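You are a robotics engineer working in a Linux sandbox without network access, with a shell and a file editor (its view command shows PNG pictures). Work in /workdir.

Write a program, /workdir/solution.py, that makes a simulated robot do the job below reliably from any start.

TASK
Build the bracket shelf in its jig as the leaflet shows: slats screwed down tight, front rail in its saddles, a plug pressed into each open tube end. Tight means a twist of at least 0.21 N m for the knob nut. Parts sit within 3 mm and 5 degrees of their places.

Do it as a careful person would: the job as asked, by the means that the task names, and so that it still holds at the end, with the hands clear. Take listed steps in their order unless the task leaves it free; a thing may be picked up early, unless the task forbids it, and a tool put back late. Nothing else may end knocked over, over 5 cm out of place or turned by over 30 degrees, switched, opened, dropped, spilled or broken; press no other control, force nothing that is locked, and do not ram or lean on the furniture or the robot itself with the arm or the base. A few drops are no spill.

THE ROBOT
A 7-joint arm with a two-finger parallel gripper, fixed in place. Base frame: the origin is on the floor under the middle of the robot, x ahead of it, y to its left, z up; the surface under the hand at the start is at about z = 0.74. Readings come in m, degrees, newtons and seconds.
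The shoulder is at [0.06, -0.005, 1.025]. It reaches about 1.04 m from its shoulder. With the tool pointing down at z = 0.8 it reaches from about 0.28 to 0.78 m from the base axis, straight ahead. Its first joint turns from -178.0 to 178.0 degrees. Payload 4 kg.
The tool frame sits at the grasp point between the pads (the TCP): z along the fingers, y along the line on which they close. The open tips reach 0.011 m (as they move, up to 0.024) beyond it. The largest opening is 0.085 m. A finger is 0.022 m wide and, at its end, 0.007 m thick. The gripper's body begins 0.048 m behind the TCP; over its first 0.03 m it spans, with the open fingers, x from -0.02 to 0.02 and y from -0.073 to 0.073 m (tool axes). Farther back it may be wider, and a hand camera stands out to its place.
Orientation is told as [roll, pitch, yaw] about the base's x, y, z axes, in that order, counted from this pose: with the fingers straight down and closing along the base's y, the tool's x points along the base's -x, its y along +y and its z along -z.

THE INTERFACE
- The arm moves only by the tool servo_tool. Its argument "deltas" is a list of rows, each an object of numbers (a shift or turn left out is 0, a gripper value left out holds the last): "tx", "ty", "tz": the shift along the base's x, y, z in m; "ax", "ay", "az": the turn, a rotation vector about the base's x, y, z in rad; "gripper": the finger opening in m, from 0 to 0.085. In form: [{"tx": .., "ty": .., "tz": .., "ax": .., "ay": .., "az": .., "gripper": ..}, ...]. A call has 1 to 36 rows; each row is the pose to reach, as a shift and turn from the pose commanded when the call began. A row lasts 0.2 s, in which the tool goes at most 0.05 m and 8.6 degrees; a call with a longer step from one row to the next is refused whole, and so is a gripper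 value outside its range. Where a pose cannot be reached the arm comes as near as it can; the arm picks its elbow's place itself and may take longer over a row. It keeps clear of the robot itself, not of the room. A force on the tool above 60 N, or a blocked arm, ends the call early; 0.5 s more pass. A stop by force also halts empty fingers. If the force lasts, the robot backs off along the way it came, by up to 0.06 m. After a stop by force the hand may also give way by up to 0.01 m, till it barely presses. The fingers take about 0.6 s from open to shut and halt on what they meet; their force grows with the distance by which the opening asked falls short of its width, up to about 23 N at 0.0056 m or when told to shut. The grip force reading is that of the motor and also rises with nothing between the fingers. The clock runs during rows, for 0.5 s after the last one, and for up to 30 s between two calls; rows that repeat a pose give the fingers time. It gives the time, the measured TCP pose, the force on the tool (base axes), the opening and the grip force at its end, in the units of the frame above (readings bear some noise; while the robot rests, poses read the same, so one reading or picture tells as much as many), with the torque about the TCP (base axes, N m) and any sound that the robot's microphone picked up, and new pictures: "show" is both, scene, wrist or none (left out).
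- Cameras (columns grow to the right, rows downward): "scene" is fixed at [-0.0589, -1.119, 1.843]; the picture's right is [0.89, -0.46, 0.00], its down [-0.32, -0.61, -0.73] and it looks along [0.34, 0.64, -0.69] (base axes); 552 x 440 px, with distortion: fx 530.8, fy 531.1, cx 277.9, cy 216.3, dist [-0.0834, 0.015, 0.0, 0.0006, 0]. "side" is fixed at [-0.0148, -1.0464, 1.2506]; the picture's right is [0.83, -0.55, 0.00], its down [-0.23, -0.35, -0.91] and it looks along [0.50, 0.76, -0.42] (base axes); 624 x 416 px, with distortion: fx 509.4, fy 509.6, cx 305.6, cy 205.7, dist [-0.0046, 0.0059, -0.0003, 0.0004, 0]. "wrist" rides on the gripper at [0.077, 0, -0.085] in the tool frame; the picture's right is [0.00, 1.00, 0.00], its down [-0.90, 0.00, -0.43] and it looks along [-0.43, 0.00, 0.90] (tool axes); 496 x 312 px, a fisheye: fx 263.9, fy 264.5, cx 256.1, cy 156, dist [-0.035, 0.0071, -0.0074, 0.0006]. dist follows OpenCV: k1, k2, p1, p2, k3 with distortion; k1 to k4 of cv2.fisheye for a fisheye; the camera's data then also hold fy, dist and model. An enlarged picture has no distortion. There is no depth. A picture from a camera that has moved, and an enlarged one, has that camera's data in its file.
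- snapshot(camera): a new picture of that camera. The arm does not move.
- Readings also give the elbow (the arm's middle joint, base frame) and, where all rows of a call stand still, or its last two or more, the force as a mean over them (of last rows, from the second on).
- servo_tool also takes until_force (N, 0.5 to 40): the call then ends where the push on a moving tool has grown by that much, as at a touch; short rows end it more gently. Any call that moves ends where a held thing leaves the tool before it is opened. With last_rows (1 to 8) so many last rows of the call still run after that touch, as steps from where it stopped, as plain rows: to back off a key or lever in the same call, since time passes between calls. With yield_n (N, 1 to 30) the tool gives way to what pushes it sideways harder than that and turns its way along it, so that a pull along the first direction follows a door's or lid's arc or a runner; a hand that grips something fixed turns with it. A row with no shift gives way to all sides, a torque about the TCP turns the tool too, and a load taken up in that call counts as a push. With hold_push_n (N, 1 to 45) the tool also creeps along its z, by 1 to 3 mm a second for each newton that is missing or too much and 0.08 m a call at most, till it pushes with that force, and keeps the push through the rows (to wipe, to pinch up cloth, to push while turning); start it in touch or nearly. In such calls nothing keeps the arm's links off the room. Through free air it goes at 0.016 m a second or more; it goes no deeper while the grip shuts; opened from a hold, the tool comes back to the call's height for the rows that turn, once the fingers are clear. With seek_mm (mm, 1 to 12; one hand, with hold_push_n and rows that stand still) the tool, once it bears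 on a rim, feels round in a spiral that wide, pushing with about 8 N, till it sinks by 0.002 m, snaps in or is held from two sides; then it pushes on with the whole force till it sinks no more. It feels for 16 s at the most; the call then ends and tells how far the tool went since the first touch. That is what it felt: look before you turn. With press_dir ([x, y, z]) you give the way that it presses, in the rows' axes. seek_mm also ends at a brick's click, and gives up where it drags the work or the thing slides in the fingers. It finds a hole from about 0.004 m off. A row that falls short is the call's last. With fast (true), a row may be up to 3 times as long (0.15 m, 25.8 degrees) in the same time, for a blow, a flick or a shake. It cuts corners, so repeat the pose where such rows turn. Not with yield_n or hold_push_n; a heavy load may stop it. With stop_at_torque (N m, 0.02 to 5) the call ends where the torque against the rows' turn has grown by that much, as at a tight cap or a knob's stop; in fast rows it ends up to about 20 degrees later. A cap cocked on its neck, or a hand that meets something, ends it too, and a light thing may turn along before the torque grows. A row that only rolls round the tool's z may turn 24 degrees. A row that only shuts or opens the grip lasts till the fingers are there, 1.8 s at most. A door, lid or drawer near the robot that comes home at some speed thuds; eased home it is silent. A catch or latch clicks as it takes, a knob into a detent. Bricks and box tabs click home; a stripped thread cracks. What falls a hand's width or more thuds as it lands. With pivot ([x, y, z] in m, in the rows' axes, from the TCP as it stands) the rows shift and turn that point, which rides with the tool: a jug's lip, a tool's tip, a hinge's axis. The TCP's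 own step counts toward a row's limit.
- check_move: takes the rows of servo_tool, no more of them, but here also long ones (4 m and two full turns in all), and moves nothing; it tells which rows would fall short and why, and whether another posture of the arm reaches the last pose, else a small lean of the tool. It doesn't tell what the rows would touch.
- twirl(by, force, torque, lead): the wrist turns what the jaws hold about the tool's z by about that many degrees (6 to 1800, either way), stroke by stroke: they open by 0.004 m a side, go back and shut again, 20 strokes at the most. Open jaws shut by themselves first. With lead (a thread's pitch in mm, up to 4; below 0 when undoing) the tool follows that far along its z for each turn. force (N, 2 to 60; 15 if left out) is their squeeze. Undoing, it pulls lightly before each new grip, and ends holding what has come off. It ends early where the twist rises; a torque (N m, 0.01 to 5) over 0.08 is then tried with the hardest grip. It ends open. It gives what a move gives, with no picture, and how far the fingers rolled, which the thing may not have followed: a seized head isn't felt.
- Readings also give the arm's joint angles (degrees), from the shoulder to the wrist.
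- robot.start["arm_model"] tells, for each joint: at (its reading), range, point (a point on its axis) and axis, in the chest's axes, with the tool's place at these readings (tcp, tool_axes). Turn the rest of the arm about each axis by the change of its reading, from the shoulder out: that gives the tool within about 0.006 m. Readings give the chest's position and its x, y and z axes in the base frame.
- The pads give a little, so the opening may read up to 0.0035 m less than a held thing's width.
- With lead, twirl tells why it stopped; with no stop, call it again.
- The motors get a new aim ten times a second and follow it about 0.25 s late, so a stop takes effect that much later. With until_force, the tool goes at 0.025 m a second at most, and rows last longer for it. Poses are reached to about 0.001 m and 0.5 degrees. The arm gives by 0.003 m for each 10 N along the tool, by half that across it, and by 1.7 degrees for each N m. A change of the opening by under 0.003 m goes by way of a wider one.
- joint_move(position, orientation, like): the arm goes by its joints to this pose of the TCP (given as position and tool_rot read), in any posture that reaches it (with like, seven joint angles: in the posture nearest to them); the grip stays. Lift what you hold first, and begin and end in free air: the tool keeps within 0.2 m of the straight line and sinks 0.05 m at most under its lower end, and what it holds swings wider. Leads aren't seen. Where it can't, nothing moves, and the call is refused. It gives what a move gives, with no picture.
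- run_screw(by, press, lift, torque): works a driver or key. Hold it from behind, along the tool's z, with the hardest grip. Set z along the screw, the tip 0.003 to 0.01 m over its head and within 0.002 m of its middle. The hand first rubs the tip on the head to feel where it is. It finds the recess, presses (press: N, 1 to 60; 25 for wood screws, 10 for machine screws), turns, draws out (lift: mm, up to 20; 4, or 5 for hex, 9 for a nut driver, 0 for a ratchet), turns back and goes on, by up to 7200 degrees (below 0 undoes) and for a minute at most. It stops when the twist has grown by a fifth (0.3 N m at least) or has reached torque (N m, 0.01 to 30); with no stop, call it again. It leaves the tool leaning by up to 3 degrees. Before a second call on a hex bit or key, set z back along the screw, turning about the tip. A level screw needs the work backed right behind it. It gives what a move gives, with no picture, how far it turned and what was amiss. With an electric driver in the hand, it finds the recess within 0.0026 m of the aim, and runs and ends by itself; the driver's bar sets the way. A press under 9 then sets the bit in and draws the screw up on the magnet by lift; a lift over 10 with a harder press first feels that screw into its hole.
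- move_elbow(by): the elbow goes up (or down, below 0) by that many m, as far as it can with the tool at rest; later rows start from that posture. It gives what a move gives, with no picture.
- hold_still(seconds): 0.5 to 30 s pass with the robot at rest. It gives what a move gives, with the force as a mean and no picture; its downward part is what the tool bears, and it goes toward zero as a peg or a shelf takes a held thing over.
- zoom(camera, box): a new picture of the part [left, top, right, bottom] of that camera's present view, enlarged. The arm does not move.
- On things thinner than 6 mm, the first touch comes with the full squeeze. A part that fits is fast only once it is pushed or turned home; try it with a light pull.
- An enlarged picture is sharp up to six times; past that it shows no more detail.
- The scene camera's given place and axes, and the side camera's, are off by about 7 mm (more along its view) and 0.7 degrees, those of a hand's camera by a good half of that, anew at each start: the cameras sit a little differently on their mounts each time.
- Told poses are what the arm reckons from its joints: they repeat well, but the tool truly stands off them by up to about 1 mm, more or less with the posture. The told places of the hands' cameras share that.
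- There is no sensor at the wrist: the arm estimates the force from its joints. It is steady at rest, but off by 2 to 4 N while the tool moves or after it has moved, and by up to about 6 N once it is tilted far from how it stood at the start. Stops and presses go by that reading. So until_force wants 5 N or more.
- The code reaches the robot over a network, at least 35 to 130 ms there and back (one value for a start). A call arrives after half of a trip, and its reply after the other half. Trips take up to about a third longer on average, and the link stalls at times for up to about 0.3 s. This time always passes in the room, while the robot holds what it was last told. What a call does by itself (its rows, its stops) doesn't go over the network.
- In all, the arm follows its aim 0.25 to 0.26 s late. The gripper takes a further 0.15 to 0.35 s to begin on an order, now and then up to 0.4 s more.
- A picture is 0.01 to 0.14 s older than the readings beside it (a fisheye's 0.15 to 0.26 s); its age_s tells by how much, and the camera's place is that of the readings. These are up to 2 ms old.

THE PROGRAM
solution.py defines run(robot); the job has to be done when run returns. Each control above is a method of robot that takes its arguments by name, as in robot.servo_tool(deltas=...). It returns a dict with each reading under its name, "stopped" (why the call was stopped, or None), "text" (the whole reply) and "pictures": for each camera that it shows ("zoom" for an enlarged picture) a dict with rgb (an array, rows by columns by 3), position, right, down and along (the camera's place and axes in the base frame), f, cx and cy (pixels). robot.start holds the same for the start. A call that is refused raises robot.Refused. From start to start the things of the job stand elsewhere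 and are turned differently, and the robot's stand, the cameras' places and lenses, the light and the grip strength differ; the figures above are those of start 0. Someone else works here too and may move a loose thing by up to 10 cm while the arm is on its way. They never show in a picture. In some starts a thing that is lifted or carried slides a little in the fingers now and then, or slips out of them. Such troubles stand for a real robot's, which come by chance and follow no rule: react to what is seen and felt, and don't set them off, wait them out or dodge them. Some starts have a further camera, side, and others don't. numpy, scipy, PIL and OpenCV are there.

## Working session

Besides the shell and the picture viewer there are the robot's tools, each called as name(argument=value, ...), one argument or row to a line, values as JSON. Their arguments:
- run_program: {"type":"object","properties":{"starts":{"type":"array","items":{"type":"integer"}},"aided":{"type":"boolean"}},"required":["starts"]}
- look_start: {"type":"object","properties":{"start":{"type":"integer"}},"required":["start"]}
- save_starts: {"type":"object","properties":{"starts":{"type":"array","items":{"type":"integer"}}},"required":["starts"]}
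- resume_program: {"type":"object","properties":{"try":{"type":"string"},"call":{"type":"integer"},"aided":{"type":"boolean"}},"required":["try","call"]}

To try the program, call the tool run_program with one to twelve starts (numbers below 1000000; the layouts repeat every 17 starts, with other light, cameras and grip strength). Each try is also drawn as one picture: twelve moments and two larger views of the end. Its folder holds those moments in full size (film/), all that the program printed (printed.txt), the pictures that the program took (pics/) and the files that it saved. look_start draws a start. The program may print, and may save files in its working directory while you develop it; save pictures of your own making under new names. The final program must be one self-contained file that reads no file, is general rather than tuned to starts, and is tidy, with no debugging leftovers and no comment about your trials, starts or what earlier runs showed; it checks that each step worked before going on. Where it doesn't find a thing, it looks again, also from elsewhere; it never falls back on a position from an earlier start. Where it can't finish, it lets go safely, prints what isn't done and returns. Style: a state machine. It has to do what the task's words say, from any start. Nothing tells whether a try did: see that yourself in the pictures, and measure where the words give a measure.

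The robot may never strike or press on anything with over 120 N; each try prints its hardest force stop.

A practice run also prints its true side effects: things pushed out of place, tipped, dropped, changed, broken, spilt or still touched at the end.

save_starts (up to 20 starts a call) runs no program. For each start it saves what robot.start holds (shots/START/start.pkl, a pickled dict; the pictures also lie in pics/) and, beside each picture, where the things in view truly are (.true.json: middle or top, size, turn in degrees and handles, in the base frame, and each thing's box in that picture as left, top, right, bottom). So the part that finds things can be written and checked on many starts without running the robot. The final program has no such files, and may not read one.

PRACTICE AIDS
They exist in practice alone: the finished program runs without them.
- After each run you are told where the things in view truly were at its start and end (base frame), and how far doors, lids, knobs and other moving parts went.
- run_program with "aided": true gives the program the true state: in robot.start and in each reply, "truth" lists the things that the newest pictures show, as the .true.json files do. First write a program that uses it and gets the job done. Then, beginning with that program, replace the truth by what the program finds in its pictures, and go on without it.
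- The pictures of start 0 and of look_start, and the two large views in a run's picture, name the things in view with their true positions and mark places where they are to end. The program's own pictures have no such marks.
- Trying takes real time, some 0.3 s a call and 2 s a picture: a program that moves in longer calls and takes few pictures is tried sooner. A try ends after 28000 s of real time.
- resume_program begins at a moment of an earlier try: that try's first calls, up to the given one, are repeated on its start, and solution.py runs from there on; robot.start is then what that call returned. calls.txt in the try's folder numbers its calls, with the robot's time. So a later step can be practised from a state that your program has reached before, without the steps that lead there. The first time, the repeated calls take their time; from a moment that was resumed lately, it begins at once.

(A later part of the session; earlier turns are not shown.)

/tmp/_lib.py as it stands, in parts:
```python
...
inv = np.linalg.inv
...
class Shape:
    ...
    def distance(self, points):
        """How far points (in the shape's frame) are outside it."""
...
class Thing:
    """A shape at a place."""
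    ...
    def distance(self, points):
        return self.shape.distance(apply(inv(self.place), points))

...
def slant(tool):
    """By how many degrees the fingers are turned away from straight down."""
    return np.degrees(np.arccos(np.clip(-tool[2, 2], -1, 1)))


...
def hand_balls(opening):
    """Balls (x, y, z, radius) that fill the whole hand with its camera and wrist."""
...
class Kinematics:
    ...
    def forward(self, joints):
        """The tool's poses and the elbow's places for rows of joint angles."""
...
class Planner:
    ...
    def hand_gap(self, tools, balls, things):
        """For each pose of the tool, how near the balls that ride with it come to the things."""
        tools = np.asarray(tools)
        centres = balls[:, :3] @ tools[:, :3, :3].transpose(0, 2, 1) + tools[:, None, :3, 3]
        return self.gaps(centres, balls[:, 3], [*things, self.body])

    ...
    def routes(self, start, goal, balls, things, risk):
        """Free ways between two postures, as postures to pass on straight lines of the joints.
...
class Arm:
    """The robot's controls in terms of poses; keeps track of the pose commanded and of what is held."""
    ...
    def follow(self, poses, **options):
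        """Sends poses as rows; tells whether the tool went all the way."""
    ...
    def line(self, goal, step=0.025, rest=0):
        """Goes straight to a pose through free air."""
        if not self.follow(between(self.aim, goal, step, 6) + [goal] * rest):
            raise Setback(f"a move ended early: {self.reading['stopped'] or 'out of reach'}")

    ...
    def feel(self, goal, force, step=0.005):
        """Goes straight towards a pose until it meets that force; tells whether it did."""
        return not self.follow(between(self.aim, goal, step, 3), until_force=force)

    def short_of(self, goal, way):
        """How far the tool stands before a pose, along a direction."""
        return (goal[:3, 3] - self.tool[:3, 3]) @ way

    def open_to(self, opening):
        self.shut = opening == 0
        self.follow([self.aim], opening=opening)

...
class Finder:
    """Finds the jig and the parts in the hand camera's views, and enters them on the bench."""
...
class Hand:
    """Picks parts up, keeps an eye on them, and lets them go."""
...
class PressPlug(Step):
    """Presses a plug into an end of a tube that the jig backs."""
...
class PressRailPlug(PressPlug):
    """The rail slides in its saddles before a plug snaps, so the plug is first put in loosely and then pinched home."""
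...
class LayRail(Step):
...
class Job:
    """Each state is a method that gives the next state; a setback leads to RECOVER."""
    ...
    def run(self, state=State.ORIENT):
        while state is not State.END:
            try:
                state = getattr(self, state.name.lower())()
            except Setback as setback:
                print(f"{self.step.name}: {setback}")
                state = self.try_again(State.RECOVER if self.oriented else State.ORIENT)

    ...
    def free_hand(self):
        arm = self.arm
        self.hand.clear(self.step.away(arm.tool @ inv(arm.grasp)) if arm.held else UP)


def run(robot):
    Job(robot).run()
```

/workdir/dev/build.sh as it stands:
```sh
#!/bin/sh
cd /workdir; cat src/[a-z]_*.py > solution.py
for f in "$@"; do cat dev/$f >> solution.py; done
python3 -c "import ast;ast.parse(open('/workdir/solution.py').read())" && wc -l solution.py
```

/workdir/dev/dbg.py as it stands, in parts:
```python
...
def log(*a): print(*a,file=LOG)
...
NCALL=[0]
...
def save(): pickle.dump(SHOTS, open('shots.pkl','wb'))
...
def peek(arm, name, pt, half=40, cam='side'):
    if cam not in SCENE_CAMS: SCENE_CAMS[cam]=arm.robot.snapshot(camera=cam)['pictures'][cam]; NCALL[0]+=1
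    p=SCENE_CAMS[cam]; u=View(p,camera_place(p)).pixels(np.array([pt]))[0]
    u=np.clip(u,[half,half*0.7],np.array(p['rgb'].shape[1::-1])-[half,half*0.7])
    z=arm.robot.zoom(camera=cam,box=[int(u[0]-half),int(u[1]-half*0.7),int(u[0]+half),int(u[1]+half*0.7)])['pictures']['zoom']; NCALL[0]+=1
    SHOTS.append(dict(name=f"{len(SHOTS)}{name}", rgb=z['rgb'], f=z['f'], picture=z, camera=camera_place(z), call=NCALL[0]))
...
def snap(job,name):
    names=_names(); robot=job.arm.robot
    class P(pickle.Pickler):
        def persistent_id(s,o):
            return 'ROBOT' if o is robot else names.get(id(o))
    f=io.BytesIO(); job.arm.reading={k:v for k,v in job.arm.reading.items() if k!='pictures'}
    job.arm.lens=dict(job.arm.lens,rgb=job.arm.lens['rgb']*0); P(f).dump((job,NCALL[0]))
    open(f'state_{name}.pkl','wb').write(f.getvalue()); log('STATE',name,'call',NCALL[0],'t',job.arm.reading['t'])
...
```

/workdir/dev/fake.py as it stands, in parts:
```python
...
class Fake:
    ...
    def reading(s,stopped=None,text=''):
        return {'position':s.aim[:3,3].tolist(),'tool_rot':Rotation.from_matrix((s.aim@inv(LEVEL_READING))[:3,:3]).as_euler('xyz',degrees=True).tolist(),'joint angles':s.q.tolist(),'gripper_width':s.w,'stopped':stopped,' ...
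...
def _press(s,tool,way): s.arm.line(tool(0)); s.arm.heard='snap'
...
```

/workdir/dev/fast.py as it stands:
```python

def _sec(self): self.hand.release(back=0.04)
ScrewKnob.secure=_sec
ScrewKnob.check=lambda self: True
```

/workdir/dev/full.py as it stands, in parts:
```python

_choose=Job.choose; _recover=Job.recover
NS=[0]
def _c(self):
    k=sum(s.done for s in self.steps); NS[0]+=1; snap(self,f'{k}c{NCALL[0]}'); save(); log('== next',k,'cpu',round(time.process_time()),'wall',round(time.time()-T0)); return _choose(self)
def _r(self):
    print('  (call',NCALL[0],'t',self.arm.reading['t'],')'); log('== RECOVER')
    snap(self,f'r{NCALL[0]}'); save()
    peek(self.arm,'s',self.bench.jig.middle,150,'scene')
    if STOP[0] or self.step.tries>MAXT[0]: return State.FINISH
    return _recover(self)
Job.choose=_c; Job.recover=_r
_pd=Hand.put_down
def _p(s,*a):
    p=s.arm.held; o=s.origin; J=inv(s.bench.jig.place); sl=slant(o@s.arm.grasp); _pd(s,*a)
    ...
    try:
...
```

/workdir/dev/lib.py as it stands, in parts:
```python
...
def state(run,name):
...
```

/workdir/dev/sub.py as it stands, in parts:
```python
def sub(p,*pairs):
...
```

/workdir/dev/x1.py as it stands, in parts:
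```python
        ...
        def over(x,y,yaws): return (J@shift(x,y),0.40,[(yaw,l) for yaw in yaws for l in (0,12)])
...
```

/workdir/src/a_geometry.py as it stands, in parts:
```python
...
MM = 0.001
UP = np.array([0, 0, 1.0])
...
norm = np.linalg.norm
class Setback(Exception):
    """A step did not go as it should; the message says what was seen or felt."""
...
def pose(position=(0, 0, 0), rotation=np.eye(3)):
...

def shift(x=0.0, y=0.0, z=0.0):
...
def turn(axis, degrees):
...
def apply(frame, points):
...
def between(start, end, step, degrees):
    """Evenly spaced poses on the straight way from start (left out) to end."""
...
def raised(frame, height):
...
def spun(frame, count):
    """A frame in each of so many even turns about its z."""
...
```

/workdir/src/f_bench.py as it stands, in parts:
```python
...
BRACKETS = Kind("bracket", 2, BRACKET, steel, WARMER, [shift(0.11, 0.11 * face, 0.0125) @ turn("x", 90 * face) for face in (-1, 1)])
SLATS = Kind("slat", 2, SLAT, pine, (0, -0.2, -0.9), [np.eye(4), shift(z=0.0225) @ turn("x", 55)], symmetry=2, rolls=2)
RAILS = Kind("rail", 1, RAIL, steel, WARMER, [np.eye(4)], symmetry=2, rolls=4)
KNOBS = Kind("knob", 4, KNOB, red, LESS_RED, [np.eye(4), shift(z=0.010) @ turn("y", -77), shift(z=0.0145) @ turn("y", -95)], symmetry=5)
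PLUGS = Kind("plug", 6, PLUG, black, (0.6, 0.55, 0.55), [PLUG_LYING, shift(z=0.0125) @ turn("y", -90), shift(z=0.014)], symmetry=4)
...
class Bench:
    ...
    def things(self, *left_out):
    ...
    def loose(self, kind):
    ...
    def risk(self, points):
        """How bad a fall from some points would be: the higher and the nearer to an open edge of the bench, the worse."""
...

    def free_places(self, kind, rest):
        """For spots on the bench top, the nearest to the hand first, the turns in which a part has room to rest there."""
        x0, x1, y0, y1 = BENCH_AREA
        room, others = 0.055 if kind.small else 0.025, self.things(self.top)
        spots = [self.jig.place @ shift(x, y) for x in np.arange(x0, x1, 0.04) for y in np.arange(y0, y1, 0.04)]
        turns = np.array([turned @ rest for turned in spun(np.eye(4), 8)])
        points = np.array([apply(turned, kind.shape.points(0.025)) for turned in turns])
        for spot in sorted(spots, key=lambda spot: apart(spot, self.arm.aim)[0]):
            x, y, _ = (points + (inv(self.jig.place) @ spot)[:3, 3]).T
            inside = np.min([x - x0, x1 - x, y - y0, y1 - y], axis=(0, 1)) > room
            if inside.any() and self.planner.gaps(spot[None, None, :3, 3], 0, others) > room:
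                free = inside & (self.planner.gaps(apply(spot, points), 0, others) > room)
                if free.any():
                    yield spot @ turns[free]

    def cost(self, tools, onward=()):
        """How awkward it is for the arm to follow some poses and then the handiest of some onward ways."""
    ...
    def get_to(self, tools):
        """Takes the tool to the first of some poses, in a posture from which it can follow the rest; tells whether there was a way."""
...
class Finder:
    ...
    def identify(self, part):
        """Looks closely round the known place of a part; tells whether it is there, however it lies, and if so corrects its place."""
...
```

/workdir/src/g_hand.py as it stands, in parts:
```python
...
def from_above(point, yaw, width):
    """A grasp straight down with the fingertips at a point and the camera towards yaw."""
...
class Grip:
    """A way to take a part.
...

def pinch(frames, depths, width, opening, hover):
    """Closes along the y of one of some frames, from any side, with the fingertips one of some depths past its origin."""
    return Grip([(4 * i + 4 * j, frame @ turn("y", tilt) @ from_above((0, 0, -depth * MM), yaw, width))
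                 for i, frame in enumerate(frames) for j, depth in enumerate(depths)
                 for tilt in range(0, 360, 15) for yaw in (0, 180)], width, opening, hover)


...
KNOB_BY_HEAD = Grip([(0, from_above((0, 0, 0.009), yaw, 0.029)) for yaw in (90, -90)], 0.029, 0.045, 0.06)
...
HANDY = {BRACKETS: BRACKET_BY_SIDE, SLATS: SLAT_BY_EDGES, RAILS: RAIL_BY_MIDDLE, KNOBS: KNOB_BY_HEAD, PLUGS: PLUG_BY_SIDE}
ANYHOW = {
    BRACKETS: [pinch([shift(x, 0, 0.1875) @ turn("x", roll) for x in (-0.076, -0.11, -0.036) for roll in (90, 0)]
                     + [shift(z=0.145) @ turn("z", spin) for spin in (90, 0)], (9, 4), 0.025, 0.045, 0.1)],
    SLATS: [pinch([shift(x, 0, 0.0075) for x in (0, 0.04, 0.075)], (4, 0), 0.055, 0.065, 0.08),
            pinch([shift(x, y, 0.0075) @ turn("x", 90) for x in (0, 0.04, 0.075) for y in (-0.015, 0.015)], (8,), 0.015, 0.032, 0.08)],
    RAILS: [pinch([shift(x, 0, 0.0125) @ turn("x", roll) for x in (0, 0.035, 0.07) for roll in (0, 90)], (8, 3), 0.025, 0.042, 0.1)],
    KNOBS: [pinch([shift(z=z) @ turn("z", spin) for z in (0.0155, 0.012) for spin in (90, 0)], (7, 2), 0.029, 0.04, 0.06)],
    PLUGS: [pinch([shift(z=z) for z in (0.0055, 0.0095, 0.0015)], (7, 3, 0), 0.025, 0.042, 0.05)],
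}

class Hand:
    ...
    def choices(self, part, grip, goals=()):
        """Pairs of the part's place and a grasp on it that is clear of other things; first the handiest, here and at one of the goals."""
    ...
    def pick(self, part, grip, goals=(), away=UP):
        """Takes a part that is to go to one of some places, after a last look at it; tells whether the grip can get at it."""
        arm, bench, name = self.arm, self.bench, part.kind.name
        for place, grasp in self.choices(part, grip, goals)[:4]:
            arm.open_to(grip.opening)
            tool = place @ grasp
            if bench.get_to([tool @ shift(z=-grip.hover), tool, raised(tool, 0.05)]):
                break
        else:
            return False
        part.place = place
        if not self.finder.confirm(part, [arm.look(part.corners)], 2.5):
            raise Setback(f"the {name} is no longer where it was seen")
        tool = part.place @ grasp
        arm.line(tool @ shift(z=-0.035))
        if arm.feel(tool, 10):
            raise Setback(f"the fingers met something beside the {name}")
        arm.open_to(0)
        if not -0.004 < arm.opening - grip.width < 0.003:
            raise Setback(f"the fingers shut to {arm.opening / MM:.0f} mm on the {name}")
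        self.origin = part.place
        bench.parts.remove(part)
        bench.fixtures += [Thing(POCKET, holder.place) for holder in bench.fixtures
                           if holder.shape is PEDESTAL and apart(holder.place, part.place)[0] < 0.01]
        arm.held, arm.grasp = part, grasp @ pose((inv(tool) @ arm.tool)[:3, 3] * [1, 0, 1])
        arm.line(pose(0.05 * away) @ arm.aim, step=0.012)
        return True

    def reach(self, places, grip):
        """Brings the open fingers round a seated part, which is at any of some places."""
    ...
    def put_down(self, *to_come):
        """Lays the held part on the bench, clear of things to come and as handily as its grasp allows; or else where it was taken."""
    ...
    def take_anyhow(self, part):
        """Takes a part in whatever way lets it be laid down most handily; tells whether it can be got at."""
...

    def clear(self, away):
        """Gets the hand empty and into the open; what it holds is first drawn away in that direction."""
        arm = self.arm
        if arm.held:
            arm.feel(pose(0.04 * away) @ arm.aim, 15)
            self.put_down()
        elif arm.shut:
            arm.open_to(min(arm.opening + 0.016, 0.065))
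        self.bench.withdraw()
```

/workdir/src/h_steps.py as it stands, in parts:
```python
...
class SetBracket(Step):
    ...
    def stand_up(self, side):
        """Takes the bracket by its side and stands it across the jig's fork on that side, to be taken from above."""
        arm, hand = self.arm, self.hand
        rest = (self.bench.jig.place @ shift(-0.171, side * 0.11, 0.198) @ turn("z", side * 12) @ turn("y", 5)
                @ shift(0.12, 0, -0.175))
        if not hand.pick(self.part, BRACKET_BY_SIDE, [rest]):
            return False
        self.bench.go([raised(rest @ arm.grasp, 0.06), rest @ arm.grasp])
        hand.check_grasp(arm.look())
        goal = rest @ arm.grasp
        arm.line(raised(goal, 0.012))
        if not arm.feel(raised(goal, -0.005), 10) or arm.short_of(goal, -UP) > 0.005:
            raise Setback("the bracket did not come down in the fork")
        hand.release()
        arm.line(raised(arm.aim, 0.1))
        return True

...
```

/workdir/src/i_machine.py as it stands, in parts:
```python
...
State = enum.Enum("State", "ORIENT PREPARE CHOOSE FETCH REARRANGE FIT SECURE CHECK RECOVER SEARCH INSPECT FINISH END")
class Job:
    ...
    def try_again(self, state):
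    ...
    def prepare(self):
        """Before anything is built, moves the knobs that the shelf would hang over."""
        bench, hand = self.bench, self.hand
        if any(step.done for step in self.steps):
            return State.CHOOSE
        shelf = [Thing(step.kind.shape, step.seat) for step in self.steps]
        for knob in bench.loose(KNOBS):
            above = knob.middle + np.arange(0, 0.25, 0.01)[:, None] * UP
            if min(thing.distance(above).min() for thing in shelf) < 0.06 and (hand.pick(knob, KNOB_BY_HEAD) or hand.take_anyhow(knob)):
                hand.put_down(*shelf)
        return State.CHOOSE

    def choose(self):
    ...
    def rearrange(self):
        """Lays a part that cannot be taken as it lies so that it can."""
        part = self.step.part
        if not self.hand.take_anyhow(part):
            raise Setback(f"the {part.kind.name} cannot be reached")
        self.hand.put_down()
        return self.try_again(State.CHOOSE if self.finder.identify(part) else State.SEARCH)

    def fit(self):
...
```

```bash
cd /workdir; cat > /tmp/e.py <<'E'
exec(open('/workdir/dev/sub.py').read())
sub('h_steps.py',('''        if not arm.feel(raised(goal, -0.005), 10) or arm.short_of(goal, -UP) > 0.005:
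''','''        arm.feel(raised(goal, -0.009), 10)
        if abs(arm.short_of(goal, -UP)) > 0.005:
'''))
sub('g_hand.py',('''def pinch(frames, depths, width, opening, hover):
    """Closes along the y of one of some frames, from any side, with the fingertips one of some depths past its origin."""
    return Grip([(4 * i + 4 * j, frame @ turn("y", tilt) @ from_above((0, 0, -depth * MM), yaw, width))
                 for i, frame in enumerate(frames) for j, depth in enumerate(depths)
                 for tilt in range(0, 360, 15) for yaw in (0, 180)], width, opening, hover)
''','''def pinches(frames, depths, width, opening, hover):
    """A roomy and a tight grip that close along the y of one of some frames, from any side, with the fingertips one of some depths past its origin."""
    grasps = [(4 * i + 4 * j, frame @ turn("y", tilt) @ from_above((0, 0, -depth * MM), yaw, width))
              for i, frame in enumerate(frames) for j, depth in enumerate(depths) for tilt in range(0, 360, 15) for yaw in (0, 180)]
    return [Grip(grasps, width, opening, hover), Grip(grasps, width, width + 0.006, hover)]
'''),
('''    BRACKETS: [pinch([shift(x, 0, 0.1875) @ turn("x", roll) for x in (-0.076, -0.11, -0.036) for roll in (90, 0)]
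                     + [shift(z=0.145) @ turn("z", spin) for spin in (90, 0)], (9, 4), 0.025, 0.045, 0.1)],
    SLATS: [pinch([shift(x, 0, 0.0075) for x in (0, 0.04, 0.075)], (4, 0), 0.055, 0.065, 0.08),
            pinch([shift(x, y, 0.0075) @ turn("x", 90) for x in (0, 0.04, 0.075) for y in (-0.015, 0.015)], (8,), 0.015, 0.032, 0.08)],
    RAILS: [pinch([shift(x, 0, 0.0125) @ turn("x", roll) for x in (0, 0.035, 0.07) for roll in (0, 90)], (8, 3), 0.025, 0.042, 0.1)],
    KNOBS: [pinch([shift(z=z) @ turn("z", spin) for z in (0.0155, 0.012) for spin in (90, 0)], (7, 2), 0.029, 0.04, 0.06)],
    PLUGS: [pinch([shift(z=z) for z in (0.0055, 0.0095, 0.0015)], (7, 3, 0), 0.025, 0.042, 0.05)],
''','''    BRACKETS: pinches([shift(x, 0, 0.1875) @ turn("x", roll) for x in (-0.076, -0.11, -0.036) for roll in (90, 0)]
                      + [shift(z=0.145) @ turn("z", spin) for spin in (90, 0)], (9, 4), 0.025, 0.045, 0.1),
    SLATS: pinches([shift(x, 0, 0.0075) for x in (0, 0.04, 0.075)], (4, 0), 0.055, 0.065, 0.08)
    + pinches([shift(x, y, 0.0075) @ turn("x", 90) for x in (0, 0.04, 0.075) for y in (-0.015, 0.015)], (8,), 0.015, 0.032, 0.08),
    RAILS: pinches([shift(x, 0, 0.0125) @ turn("x", roll) for x in (0, 0.035, 0.07) for roll in (0, 90)], (8, 3), 0.025, 0.042, 0.1),
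    KNOBS: pinches([shift(z=z) @ turn("z", spin) for z in (0.0155, 0.012) for spin in (90, 0)], (7, 2), 0.029, 0.04, 0.06)
    + pinches([shift(z=0.0105) @ turn("x", 90)], (7, 2), 0.021, 0.036, 0.06),
    PLUGS: pinches([shift(z=z) for z in (0.0055, 0.0095, 0.0015)], (7, 3, 0), 0.025, 0.042, 0.05)
    + pinches([shift(z=-0.0015) @ turn("x", 90)], (7, 3), 0.025, 0.042, 0.05),
'''),
('''        for place, grasp in self.choices(part, grip, goals)[:4]:
''','''        for place, grasp in [] if bench.buried(part) else self.choices(part, grip, goals)[:4]:
'''),
('''    def clear(self, away):
''','''    def drag(self, part):
        """Presses the shut fingertips on a part and draws it into the open; tells whether they can get at it."""
        arm, bench, balls = self.arm, self.bench, hand_balls(0)
        top = max(apply(part.place, part.shape.points(0.006)), key=lambda point: point[2] - norm((point - part.middle)[:2]))
        tools = [pose(top) @ turn("z", yaw) @ turn("y", tilt) @ from_above((0, 0, 0), 0, 0)
                 for yaw in range(0, 360, 30) for tilt in (0, 20, -20, 40, -40, 55, -55)]
        arm.open_to(0)
        for slide in bench.slides(part)[:8]:
            ways = [[pose(share * slide + height * UP) @ tool for share, height in ((0, 0.03), (0, 0.004), (0.5, 0.004), (1, 0.004), (1, 0.03))]
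                    for tool in tools]
            free = [way for way in ways if bench.planner.hand_gap(way, balls, bench.things(part, bench.top)).min() > 2 * MM]
            way = min(free, key=lambda way: bench.cost(way) + (slant(way[0]) / 15) ** 2, default=None)
            if way and bench.get_to(way):
                break
        else:
            return False
        if arm.feel(raised(way[1], -0.012), 6, step=0.003):
            arm.follow(between(arm.aim, pose(slide) @ arm.aim, 0.004, 1), hold_push_n=8, press_dir=(-UP).tolist())
            arm.aim, part.place = arm.tool, pose(slide) @ part.place
        arm.line(raised(arm.aim, 0.03))
        return True

    def make_way(self, part, *to_come):
        """Lays a part, or else one that is heaped with it, in the open, or drags one there; tells whether any can be got at."""
        heap = self.bench.heap(part)
        moved = next(filter(self.take_anyhow, heap), None) or next(filter(self.drag, heap), None)
        if self.arm.held:
            self.put_down(*to_come)
        if moved and not self.finder.identify(moved):
            raise Setback(f"the {moved.kind.name} is not where it was left")
        return moved is not None

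    def clear(self, away):
'''))
sub('f_bench.py',('''    def free_places(self, kind, rest):
''','''    def heap(self, part):
        """A part, and after it the loose parts close by it from the top down."""
        points = apply(part.place, part.shape.points(0.01))
        near = [other for other in self.parts if other.loose and other is not part and other.distance(points).min() < 0.02]
        return [part, *sorted(near, key=lambda other: -other.middle[2])]

    def buried(self, part):
        """Whether a loose part lies on this one."""
        lifted = apply(raised(part.place, 0.012), part.shape.points(0.004))
        return any(other.distance(lifted).min() < -0.004 for other in self.heap(part)[1:])

    def slides(self, part):
        """Level shifts that a part has room for; first those that leave it freest, and in easy reach."""
        points, others = apply(part.place, part.shape.points(0.01)), self.things(part, self.top)
        fixed = [thing for thing in others if thing not in self.heap(part)]
        options = []
        for frame, length in itertools.product(spun(self.jig.place, 12), (0.04, 0.08)):
            slide = length * frame[:3, 0]
            gaps = self.planner.gaps(points + np.linspace(0, 1, 9)[:, None, None] * slide, 0, fixed)
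            if gaps.min() > min(gaps[0], 0) - 0.003:
                room, middle = self.planner.gaps((points + slide)[:, None], 0, others).mean(), part.middle + slide
                options.append((self.risk(middle) + 0.3 * max(norm(middle[:2]), 0.6) - room, slide))
        return [slide for _, slide in sorted(options, key=lambda option: option[0])]

    def free_places(self, kind, rest):
'''))
sub('i_machine.py',('''        """Before anything is built, moves the knobs that the shelf would hang over."""
        bench, hand = self.bench, self.hand
        if any(step.done for step in self.steps):
            return State.CHOOSE
        shelf = [Thing(step.kind.shape, step.seat) for step in self.steps]
        for knob in bench.loose(KNOBS):
            above = knob.middle + np.arange(0, 0.25, 0.01)[:, None] * UP
            if min(thing.distance(above).min() for thing in shelf) < 0.06 and (hand.pick(knob, KNOB_BY_HEAD) or hand.take_anyhow(knob)):
                hand.put_down(*shelf)
        return State.CHOOSE
''','''        """Moves the small parts that the rest of the shelf would hang over."""
        bench, hand = self.bench, self.hand
        shelf = [Thing(step.kind.shape, step.seat) for step in self.steps if not step.done and not step.kind.small]
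        for part in bench.loose(KNOBS) + bench.loose(PLUGS):
            above = part.middle + np.arange(0, 0.25, 0.01)[:, None] * UP
            if any(thing.distance(above).min() < 0.06 and thing.middle[2] > part.middle[2] + 0.05 for thing in shelf):
                if hand.pick(part, HANDY[part.kind]):
                    hand.put_down(*shelf)
                else:
                    hand.make_way(part, *shelf)
        return State.CHOOSE
'''),
('''        """Lays a part that cannot be taken as it lies so that it can."""
        part = self.step.part
        if not self.hand.take_anyhow(part):
            raise Setback(f"the {part.kind.name} cannot be reached")
        self.hand.put_down()
        return self.try_again(State.CHOOSE if self.finder.identify(part) else State.SEARCH)
''','''        """Makes way for a part that cannot be taken as it lies."""
        if not self.hand.make_way(self.step.part):
            raise Setback(f"the {self.step.kind.name} cannot be reached")
        return self.try_again(State.CHOOSE)
'''))
E
python3 /tmp/e.py; cat dev/fake.py; cat dev/drop.py; cat dev/res.py; cat src/a_geometry.py | sed -n 1,90p
```

```text
exec(open('/workdir/dev/lib.py').read())
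import inspect
JT=pickle.load(open('/workdir/dev/jigs_true.pkl','rb'))
def true_parts(k):
    J=shift(JT[k%17][0],JT[k%17][1],0.74)@turn('z',JT[k%17][2]); parts=[]
    T=[]
    for kk in (k%17,k%17+17):
        for t in truth(kk):
            if not any(s['name']==t['name'] and norm(np.array(s['centre'])-t['centre'])<0.01 for s in T): T.append(t)
    for t in T:
        c=np.array(t['centre']); n=t['name']
        if n=='shelf bracket':
            far=min((inv(J)@[*u['centre'],1])[1] for u in T if u['name']==n)>=(inv(J)@[*c,1])[1]-1e-9
            p=turn('z',JT[k%17][2]+5+180*far)@turn('x',-90); m=Thing(BRACKET,np.eye(4)).middle
            parts.append(Part(BRACKETS,pose(c)@p@pose(-m)))
        else:
            kind={'pine slat':SLATS,'front rail':RAILS,'knob nut':KNOBS,'tube plug':PLUGS}[n]
            parts.append(Part(kind,shift(c[0],c[1],0.76 if kind is PLUGS else 0.74)@turn('z',t['yaw'])))
    return J,parts
LAY=pickle.load(open('/workdir/dev/layouts.pkl','rb'))
class Fake:
    class Refused(Exception): pass
    def __init__(s,k):
        s.start=start(k); s.K=Kinematics(s.start); s.q=np.array(s.start['joint angles']); s.w=0.085; s.t=0
        s.aim=s.K.forward(s.q)[0][0]; s.job=None; s.worst=[]; s.target=None
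    def reading(s,stopped=None,text=''):
        return {'position':s.aim[:3,3].tolist(),'tool_rot':Rotation.from_matrix((s.aim@inv(LEVEL_READING))[:3,:3]).as_euler('xyz',degrees=True).tolist(),'joint angles':s.q.tolist(),'gripper_width':s.w,'stopped':stopped,'text':text,'t':s.t,'mean force':[0,0,0]}
    def watch(s,qs):
        b=s.job.bench; tools=s.K.forward(qs)[0]; balls=hand_balls(s.w)
        th=[t for t in b.things() if t.shape is not UNSEEN and not (isinstance(t,Part) and norm(t.distance(s.aim[None,:3,3]))<0.03 and s.w<0.056 and s.job.arm.shut)]
        g=min(b.planner.hand_gap(tools,balls,th).min(), b.planner.arm_gap(qs,balls,th).min())
        if g<-0.0003: s.worst.append((round(g*1000,1),s.job.step.name,[f.function for f in inspect.stack()[4:8]]))
    def servo_tool(s,deltas,**o):
        a=s.aim; qs=[]; text=''
        for r in deltas:
            v=np.array([r[k] for k in ('tx','ty','tz','ax','ay','az')])
            T=pose(a[:3,3]+v[:3],cv2.Rodrigues(v[3:])[0]@a[:3,:3]); q=s.K.refine(s.q,T); s.t+=0.2
            if s.K.margins(q).min()<2 and s.K.postures(T) is not None:
                P=s.K.postures(T); P=P[(s.K.margins(P).min(axis=1)>2)&(np.abs(P-s.q).max(axis=1)<25)]
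                if len(P): q=s.K.refine(P[np.abs(P-s.q).max(axis=1).argmin()],T); print('   (limit)',s.job.step.name)
            if apart(s.K.forward(q)[0][0],T)[0]>0.002 or s.K.margins(q).min()<-3: text='short'; break
            s.q,s.aim=q,T; qs.append(q)
            if 'gripper' in r: s.w=r['gripper'] if r['gripper'] else s.target
        s.t+=0.6
        if qs: s.watch(np.array(qs))
        return s.reading(None,text)
    def joint_move(s,position,orientation,like):
        T=pose(position,Rotation.from_euler('xyz',orientation,degrees=True).as_matrix())@LEVEL_READING
        q=s.K.refine(np.array(like),T); s.t+=0.75+np.abs(q-s.q).max()/20
        s.watch(np.linspace(s.q,q,20)); s.q,s.aim=q,T; return s.reading()
    def twirl(s,**k): s.w=0.037; return s.reading('torque asked for')
    def snapshot(s,camera): return {'pictures':{camera:None},'text':''}
def _survey(self):
    self.bench.place_jig(self.J); self.bench.tour(TOUR); self.bench.parts=self.true; b=self.bench
    b.fixtures+=[Thing(PEDESTAL,p.place) for p in b.loose(PLUGS) if abs(p.place[2,3]-0.76)<1e-6]
    b.fixtures.append(Thing(LEAFLET,self.J@self.leaf@LEAFLET_LEAN))
LEAF=shift(0.13,-0.33,0)
Finder.survey=_survey; Finder.spot_jig=lambda s,p:None
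Finder.confirm=lambda s,*a,**k:True
Finder.identify=lambda s,part:len(s.bench.close_ups(part))>=2 or print('   few close-ups') or True
def _search(s):
    n=len(s.bench.tour(TOUR+WIDER_TOUR))
    if n<14: print('   tour views',n)
Finder.search=_search
Hand.check_grasp=lambda s,v:None
Step.locate=lambda s,view,shape,place,doubt=0:place
Step.offset=lambda s,*a:np.zeros(3)
class V:
    def __init__(s,c): s.camera=c
Arm.look=lambda s,points=None:V(s.aim@MOUNT)
def _feel(s,goal,force,step=0.005):
    who=inspect.stack()[1].function
    over={'stand_up':0.005,'lower':0.003}.get(who,0)
    if not s.follow(between(s.aim,raised(goal,over),step,3)): print('   short in',who)
    return over>0
Arm.feel=_feel
def _press(s,tool,way): s.arm.line(tool(0)); s.arm.heard='snap'
PressPlug.press=PressRailPlug.press=_press
_pick=Hand.pick
def pick(s,part,grip,*a,**k):
    s.arm.robot.target=grip.width; r=_pick(s,part,grip,*a,**k)
    if r and slant(s.arm.aim)>7 and grip not in (PLUG_ASLANT,PLUG_BY_SIDE): print(f'   {part.kind.name} taken at slant {slant(s.arm.aim):.0f}')
    return r
Hand.pick=pick
_pd=Hand.put_down
def pd(s,*a):
    p=s.arm.held; o=s.origin; _pd(s,*a); J=inv(s.bench.jig.place)
    if p.kind is not PLUGS or 'ALL' in globals(): print('   put',p.kind.name,xyh(J@o).round(),'->',xyh(J@p.place).round(),'up',p.place[2,2].round(2))
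Hand.put_down=pd
_re=Job.rearrange
def rearr(s):
    t0=time.time(); a=xyh(inv(s.bench.jig.place)@s.step.part.place); r=_re(s); print('   rearranged',s.step.name,a.round(),'->',xyh(inv(s.bench.jig.place)@s.step.part.place).round(),'up',s.step.part.place[2,2].round(2),f'{time.time()-t0:.0f}s'); return r

def make(k):
    R=Fake(k); job=Job(R); R.job=job; job.finder.J,job.finder.true=true_parts(k); L=LAY.get(k%17,{}); job.finder.leaf=L.get('leaf',LEAF)
    for p,t in zip([p for p in job.finder.true if p.kind is BRACKETS],L.get('br',())): p.place=t
    return R,job
if __name__=='__main__':
    for k in map(int,sys.argv[1:]):
        t0=time.time(); R,job=make(k); print('layout',k,len(job.finder.true)); job.run()
        print('   sim',round(R.t),'cpu',round(time.time()-t0),'hits',R.worst[:6],flush=True)

# practice only: let go of a part at a random point of its carry
RNG=np.random.default_rng(int(time.time()*1e3)%100000)
DROP=[0]
_travel=Arm.travel
def _t(self,goal,joints,things):
    if not (self.held and DROP[0]): return _travel(self,goal,joints,things)
    DROP[0]-=1
    if DROP[0]: return _travel(self,goal,joints,things)
    route=self.planner.route(self.joints,joints,self.balls(),things)
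    if route is None: raise Setback('no way')
    path=np.vstack([np.linspace(a,b,int(np.abs(b-a).max())+2) for a,b in zip([self.joints,*route],route)])
    i=int(RNG.uniform(0.03,1)*len(path)); q=path[i]; tool=self.planner.kinematics.forward(q)[0][0]
    _travel(self,tool,q,things)
    print('DROP',self.held.kind.name,'at',(tool[:3,3]*1000).round(),'share',round(i/len(path),2))
    held=self.held; self.held=None
    self.open_to(0.085); self.open_to(0); self.held=held
    self.follow([self.aim])
Arm.travel=_t
import sys,base64,zlib,re
out=[]
begin='CHOOSE'
for a in sys.argv[1:]:
    if ':' not in a: begin=a; continue
    run,name=a.split(':')
    out.append(base64.b64encode(zlib.compress(open(f'/workdir/runs/{run}/state_{name}.pkl','rb').read())).decode())
    print(run,name)
open('/workdir/dev/state.py','w').write(f"\nSTATE={out!r}\nBEGIN={begin!r}\n")
"""Builds the bracket shelf in its jig, in the order that the leaflet shows.

The hand camera finds the jig and the parts by fitting their shapes to its pictures. Every
grasp and journey is planned against those shapes, and every step is checked by touch and by
sight before the state machine at the end of this file goes on to the next.
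"""
import contextlib
import enum
import itertools

import cv2
import numpy as np
from scipy.ndimage import map_coordinates
from scipy.spatial.transform import Rotation

MM = 0.001
UP = np.array([0, 0, 1.0])
inv = np.linalg.inv
norm = np.linalg.norm


class Setback(Exception):
    """A step did not go as it should; the message says what was seen or felt."""


class Refusal(Setback):
    """The robot refused a call, and nothing moved."""


# ---------------------------------------------------------------- poses (4 x 4 matrices)

def pose(position=(0, 0, 0), rotation=np.eye(3)):
    result = np.eye(4)
    result[:3, :3], result[:3, 3] = rotation, position
    return result


def shift(x=0.0, y=0.0, z=0.0):
    return pose((x, y, z))


def screw(motion):
    """The pose given by a shift and a rotation vector."""
    return pose(motion[:3], cv2.Rodrigues(np.array(motion[3:], float))[0])


def turn(axis, degrees):
    return screw(np.radians(degrees) * np.eye(6)[3 + "xyz".index(axis)])


def apply(frame, points):
    return np.asarray(points) @ frame[:3, :3].T + frame[:3, 3]


def rotation_between(start, end):
    return Rotation.from_matrix(end[:3, :3] @ start[:3, :3].T).as_rotvec()


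def apart(first, second):
    """The distance and the angle in degrees between two poses."""
    return norm(first[:3, 3] - second[:3, 3]), np.degrees(norm(rotation_between(first, second)))


def between(start, end, step, degrees):
    """Evenly spaced poses on the straight way from start (left out) to end."""
    distance, angle = apart(start, end)
    count = max(1, int(np.ceil(max(distance / step, angle / degrees))))
    way, swing = end[:3, 3] - start[:3, 3], rotation_between(start, end)
    return [pose(start[:3, 3] + share * way, cv2.Rodrigues(share * swing)[0] @ start[:3, :3])
            for share in np.arange(1, count + 1) / count]


def raised(frame, height):
    return shift(z=height) @ frame


def spun(frame, count):
    """A frame in each of so many even turns about its z."""
    return [frame @ turn("z", 360 * k / count) for k in range(count)]


def heading(frame):
    return np.degrees(np.arctan2(frame[1, 0], frame[0, 0]))


def about(point, motion):
    """A motion carried out about a point instead of the origin."""
    return pose(point) @ motion @ pose(-np.asarray(point))
```

```bash
cd /workdir; python3 - <<'E'
s=open('dev/fake.py').read()
s=s.replace("""def _press(s,tool,way): s.arm.line(tool(0)); s.arm.heard='snap'
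PressPlug.press=PressRailPlug.press=_press""","""def _press(s,tool,way): s.arm.line(tool(0)); s.arm.heard='snap' if type(s) is PressPlug else ''; return True
PressPlug.insert=PressRailPlug.insert=_press
_ph=PressRailPlug.push_home
def _ph2(s): _ph(s); s.arm.heard='snap'
PressRailPlug.push_home=_ph2
LayRail.offset=lambda s,*a:np.zeros(3)""")
s=s.replace("over={'stand_up':0.005,'lower':0.003}","over={'stand_up':0.009,'lower':0.003,'drag':0.008}")
s=s.replace("if __name__=='__main__':","""def attach(job):
    R=Fake(0); R.K=job.arm.planner.kinematics; R.q=job.arm.joints; R.aim=R.K.forward(R.q)[0][0]; R.w=job.arm.opening; R.job=job; job.arm.robot=R; job.arm.aim=R.aim; job.arm.reading=R.reading(); return R
if __name__=='__main__' and len(sys.argv)>1:""")
open('dev/fake.py','w').write(s)
E
cat > /tmp/a.py <<'E'
exec(open('/workdir/dev/fake.py').read())
ALL=1
job=state('043_start54','r503'); R=attach(job); t0=time.time()
_d=Hand.drag
def d(s,p):
    a=p.middle; r=_d(s,p); print('   drag',p.kind.name,r,((p.middle-a)*1000).round(),round(slant(s.arm.aim))); return r
Hand.drag=d
job.run(State.PREPARE); print('sim',round(R.t),'cpu',round(time.time()-t0),R.worst[:6])
E
timeout 550 python3 /tmp/a.py
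```

```text
   put slat [-94. 298.   0. 178.] -> [-115.  245.    0.  180.] up 1.0
   rail taken at slant 15
   put rail [ -4. 417.  -2.  -2.] -> [ 45. 245.   0.  -0.] up 1.0
   slat taken at slant 22
   put slat [-59. 358.   8. 172.] -> [-75. 365.   0. 180.] up 1.0
   knob taken at slant 35
   put knob [131. 380.   7. -77.] -> [  5. 365.   0. 180.] up 1.0
   put plug [-119.  528.   21. -180.] -> [-115.  365.   12.  135.] up 0.21
   put plug [ -60.  528.   20. -180.] -> [-75. 365.  12. 135.] up 0.21
sim 425 cpu 27 [(np.float64(-0.3), 'back slat', ['_feel', 'pick', 'pick', 'take_anyhow']), (np.float64(-3.1), "plug in the rail's left end", ['open_to', 'push_home', '_ph2', 'secure']), (np.float64(-3.1), "plug in the rail's right end", ['open_to', 'push_home', '_ph2', 'secure'])]
```

```bash
cd /workdir; cat > dev/drop.py <<'E'

# practice only: let go of a part at a random point of its carry
RNG=np.random.default_rng(int(time.time()*1e6)%1000003)
ODDS={'bracket':0.15,'plug':0.3,'slat':0.6,'knob':0.35,'rail':0.7}
DROPPED=set(); JOB=[None]
_travel=Arm.travel
def _t(self,goal,joints,things,risk):
    key=JOB[0].step.name
    if not self.held or key in DROPPED or RNG.random()>ODDS[self.held.kind.name]: return _travel(self,goal,joints,things,risk)
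    route=next(self.planner.routes(self.joints,joints,self.balls(),things,risk),None)
    if route is None: return False
    path=np.vstack([np.linspace(a,b,int(np.abs(b-a).max())+2) for a,b in zip([self.joints,*route],route)])
    if len(path)<20: return _travel(self,goal,joints,things,risk)
    i=int(RNG.uniform(0.03,1)*(len(path)-8)); q=path[i]; tools=self.planner.kinematics.forward(path[i:i+9:2])[0]
    if not _travel(self,tools[0],q,things,risk): return False
    DROPPED.add(key); J=inv(JOB[0].bench.jig.place)
    print('DROP',self.held.kind.name,'for',key,'at',((J@tools[2])[:3,3]*1000).round(),'share',round(i/len(path),2),'call',NCALL[0])
    held=self.held; self.held=None
    self.follow([t for a,b in zip([self.aim,*tools[1:]],tools[1:]) for t in between(a,b,0.04,7)],opening=min(self.opening+0.03,0.085)); self.open_to(0); self.held=held
    self.follow([self.aim])
Arm.travel=_t
_run=Job.run
def _jr(self,*a): JOB[0]=self; return _run(self,*a)
Job.run=_jr
def _r2(self):
    print('  (call',NCALL[0],'t',self.arm.reading['t'],')'); log('== RECOVER')
    snap(self,f'r{NCALL[0]}'); save()
    if self.step.tries>3:
        print('GIVE UP',self.step.name)
        if not self.step.kind.small: return State.FINISH
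        self.free_hand(); self.step.done=True; k=self.step.kind; p=self.step.part
        if p in self.bench.parts: p.loose=False
        return State.CHOOSE
    r=_recover(self); peek(self.arm,'s',self.bench.jig.middle,200,'scene'); return r
Job.recover=_r2
_hunt=Finder.hunt
def _h(self,kind,views):
    old=list(self.bench.parts); _hunt(self,kind,views); J=inv(self.bench.jig.place)
    print('  hunt',kind.name,[((J@pose(p.middle))[:3,3]*1000).round().tolist()+(J@p.place)[2,:3].round(1).tolist() for p in self.bench.parts if p not in old])
Finder.hunt=_h
_drag=Hand.drag
def _d(s,p):
    a=p.middle; r=_drag(s,p); print('  drag',p.kind.name,r,((p.middle-a)*1000).round(),'slant',round(slant(s.arm.aim)),'call',NCALL[0]); return r
Hand.drag=_d
E
dev/build.sh dbg.py full.py fast.py drop.py
```

```text
2196 solution.py
```

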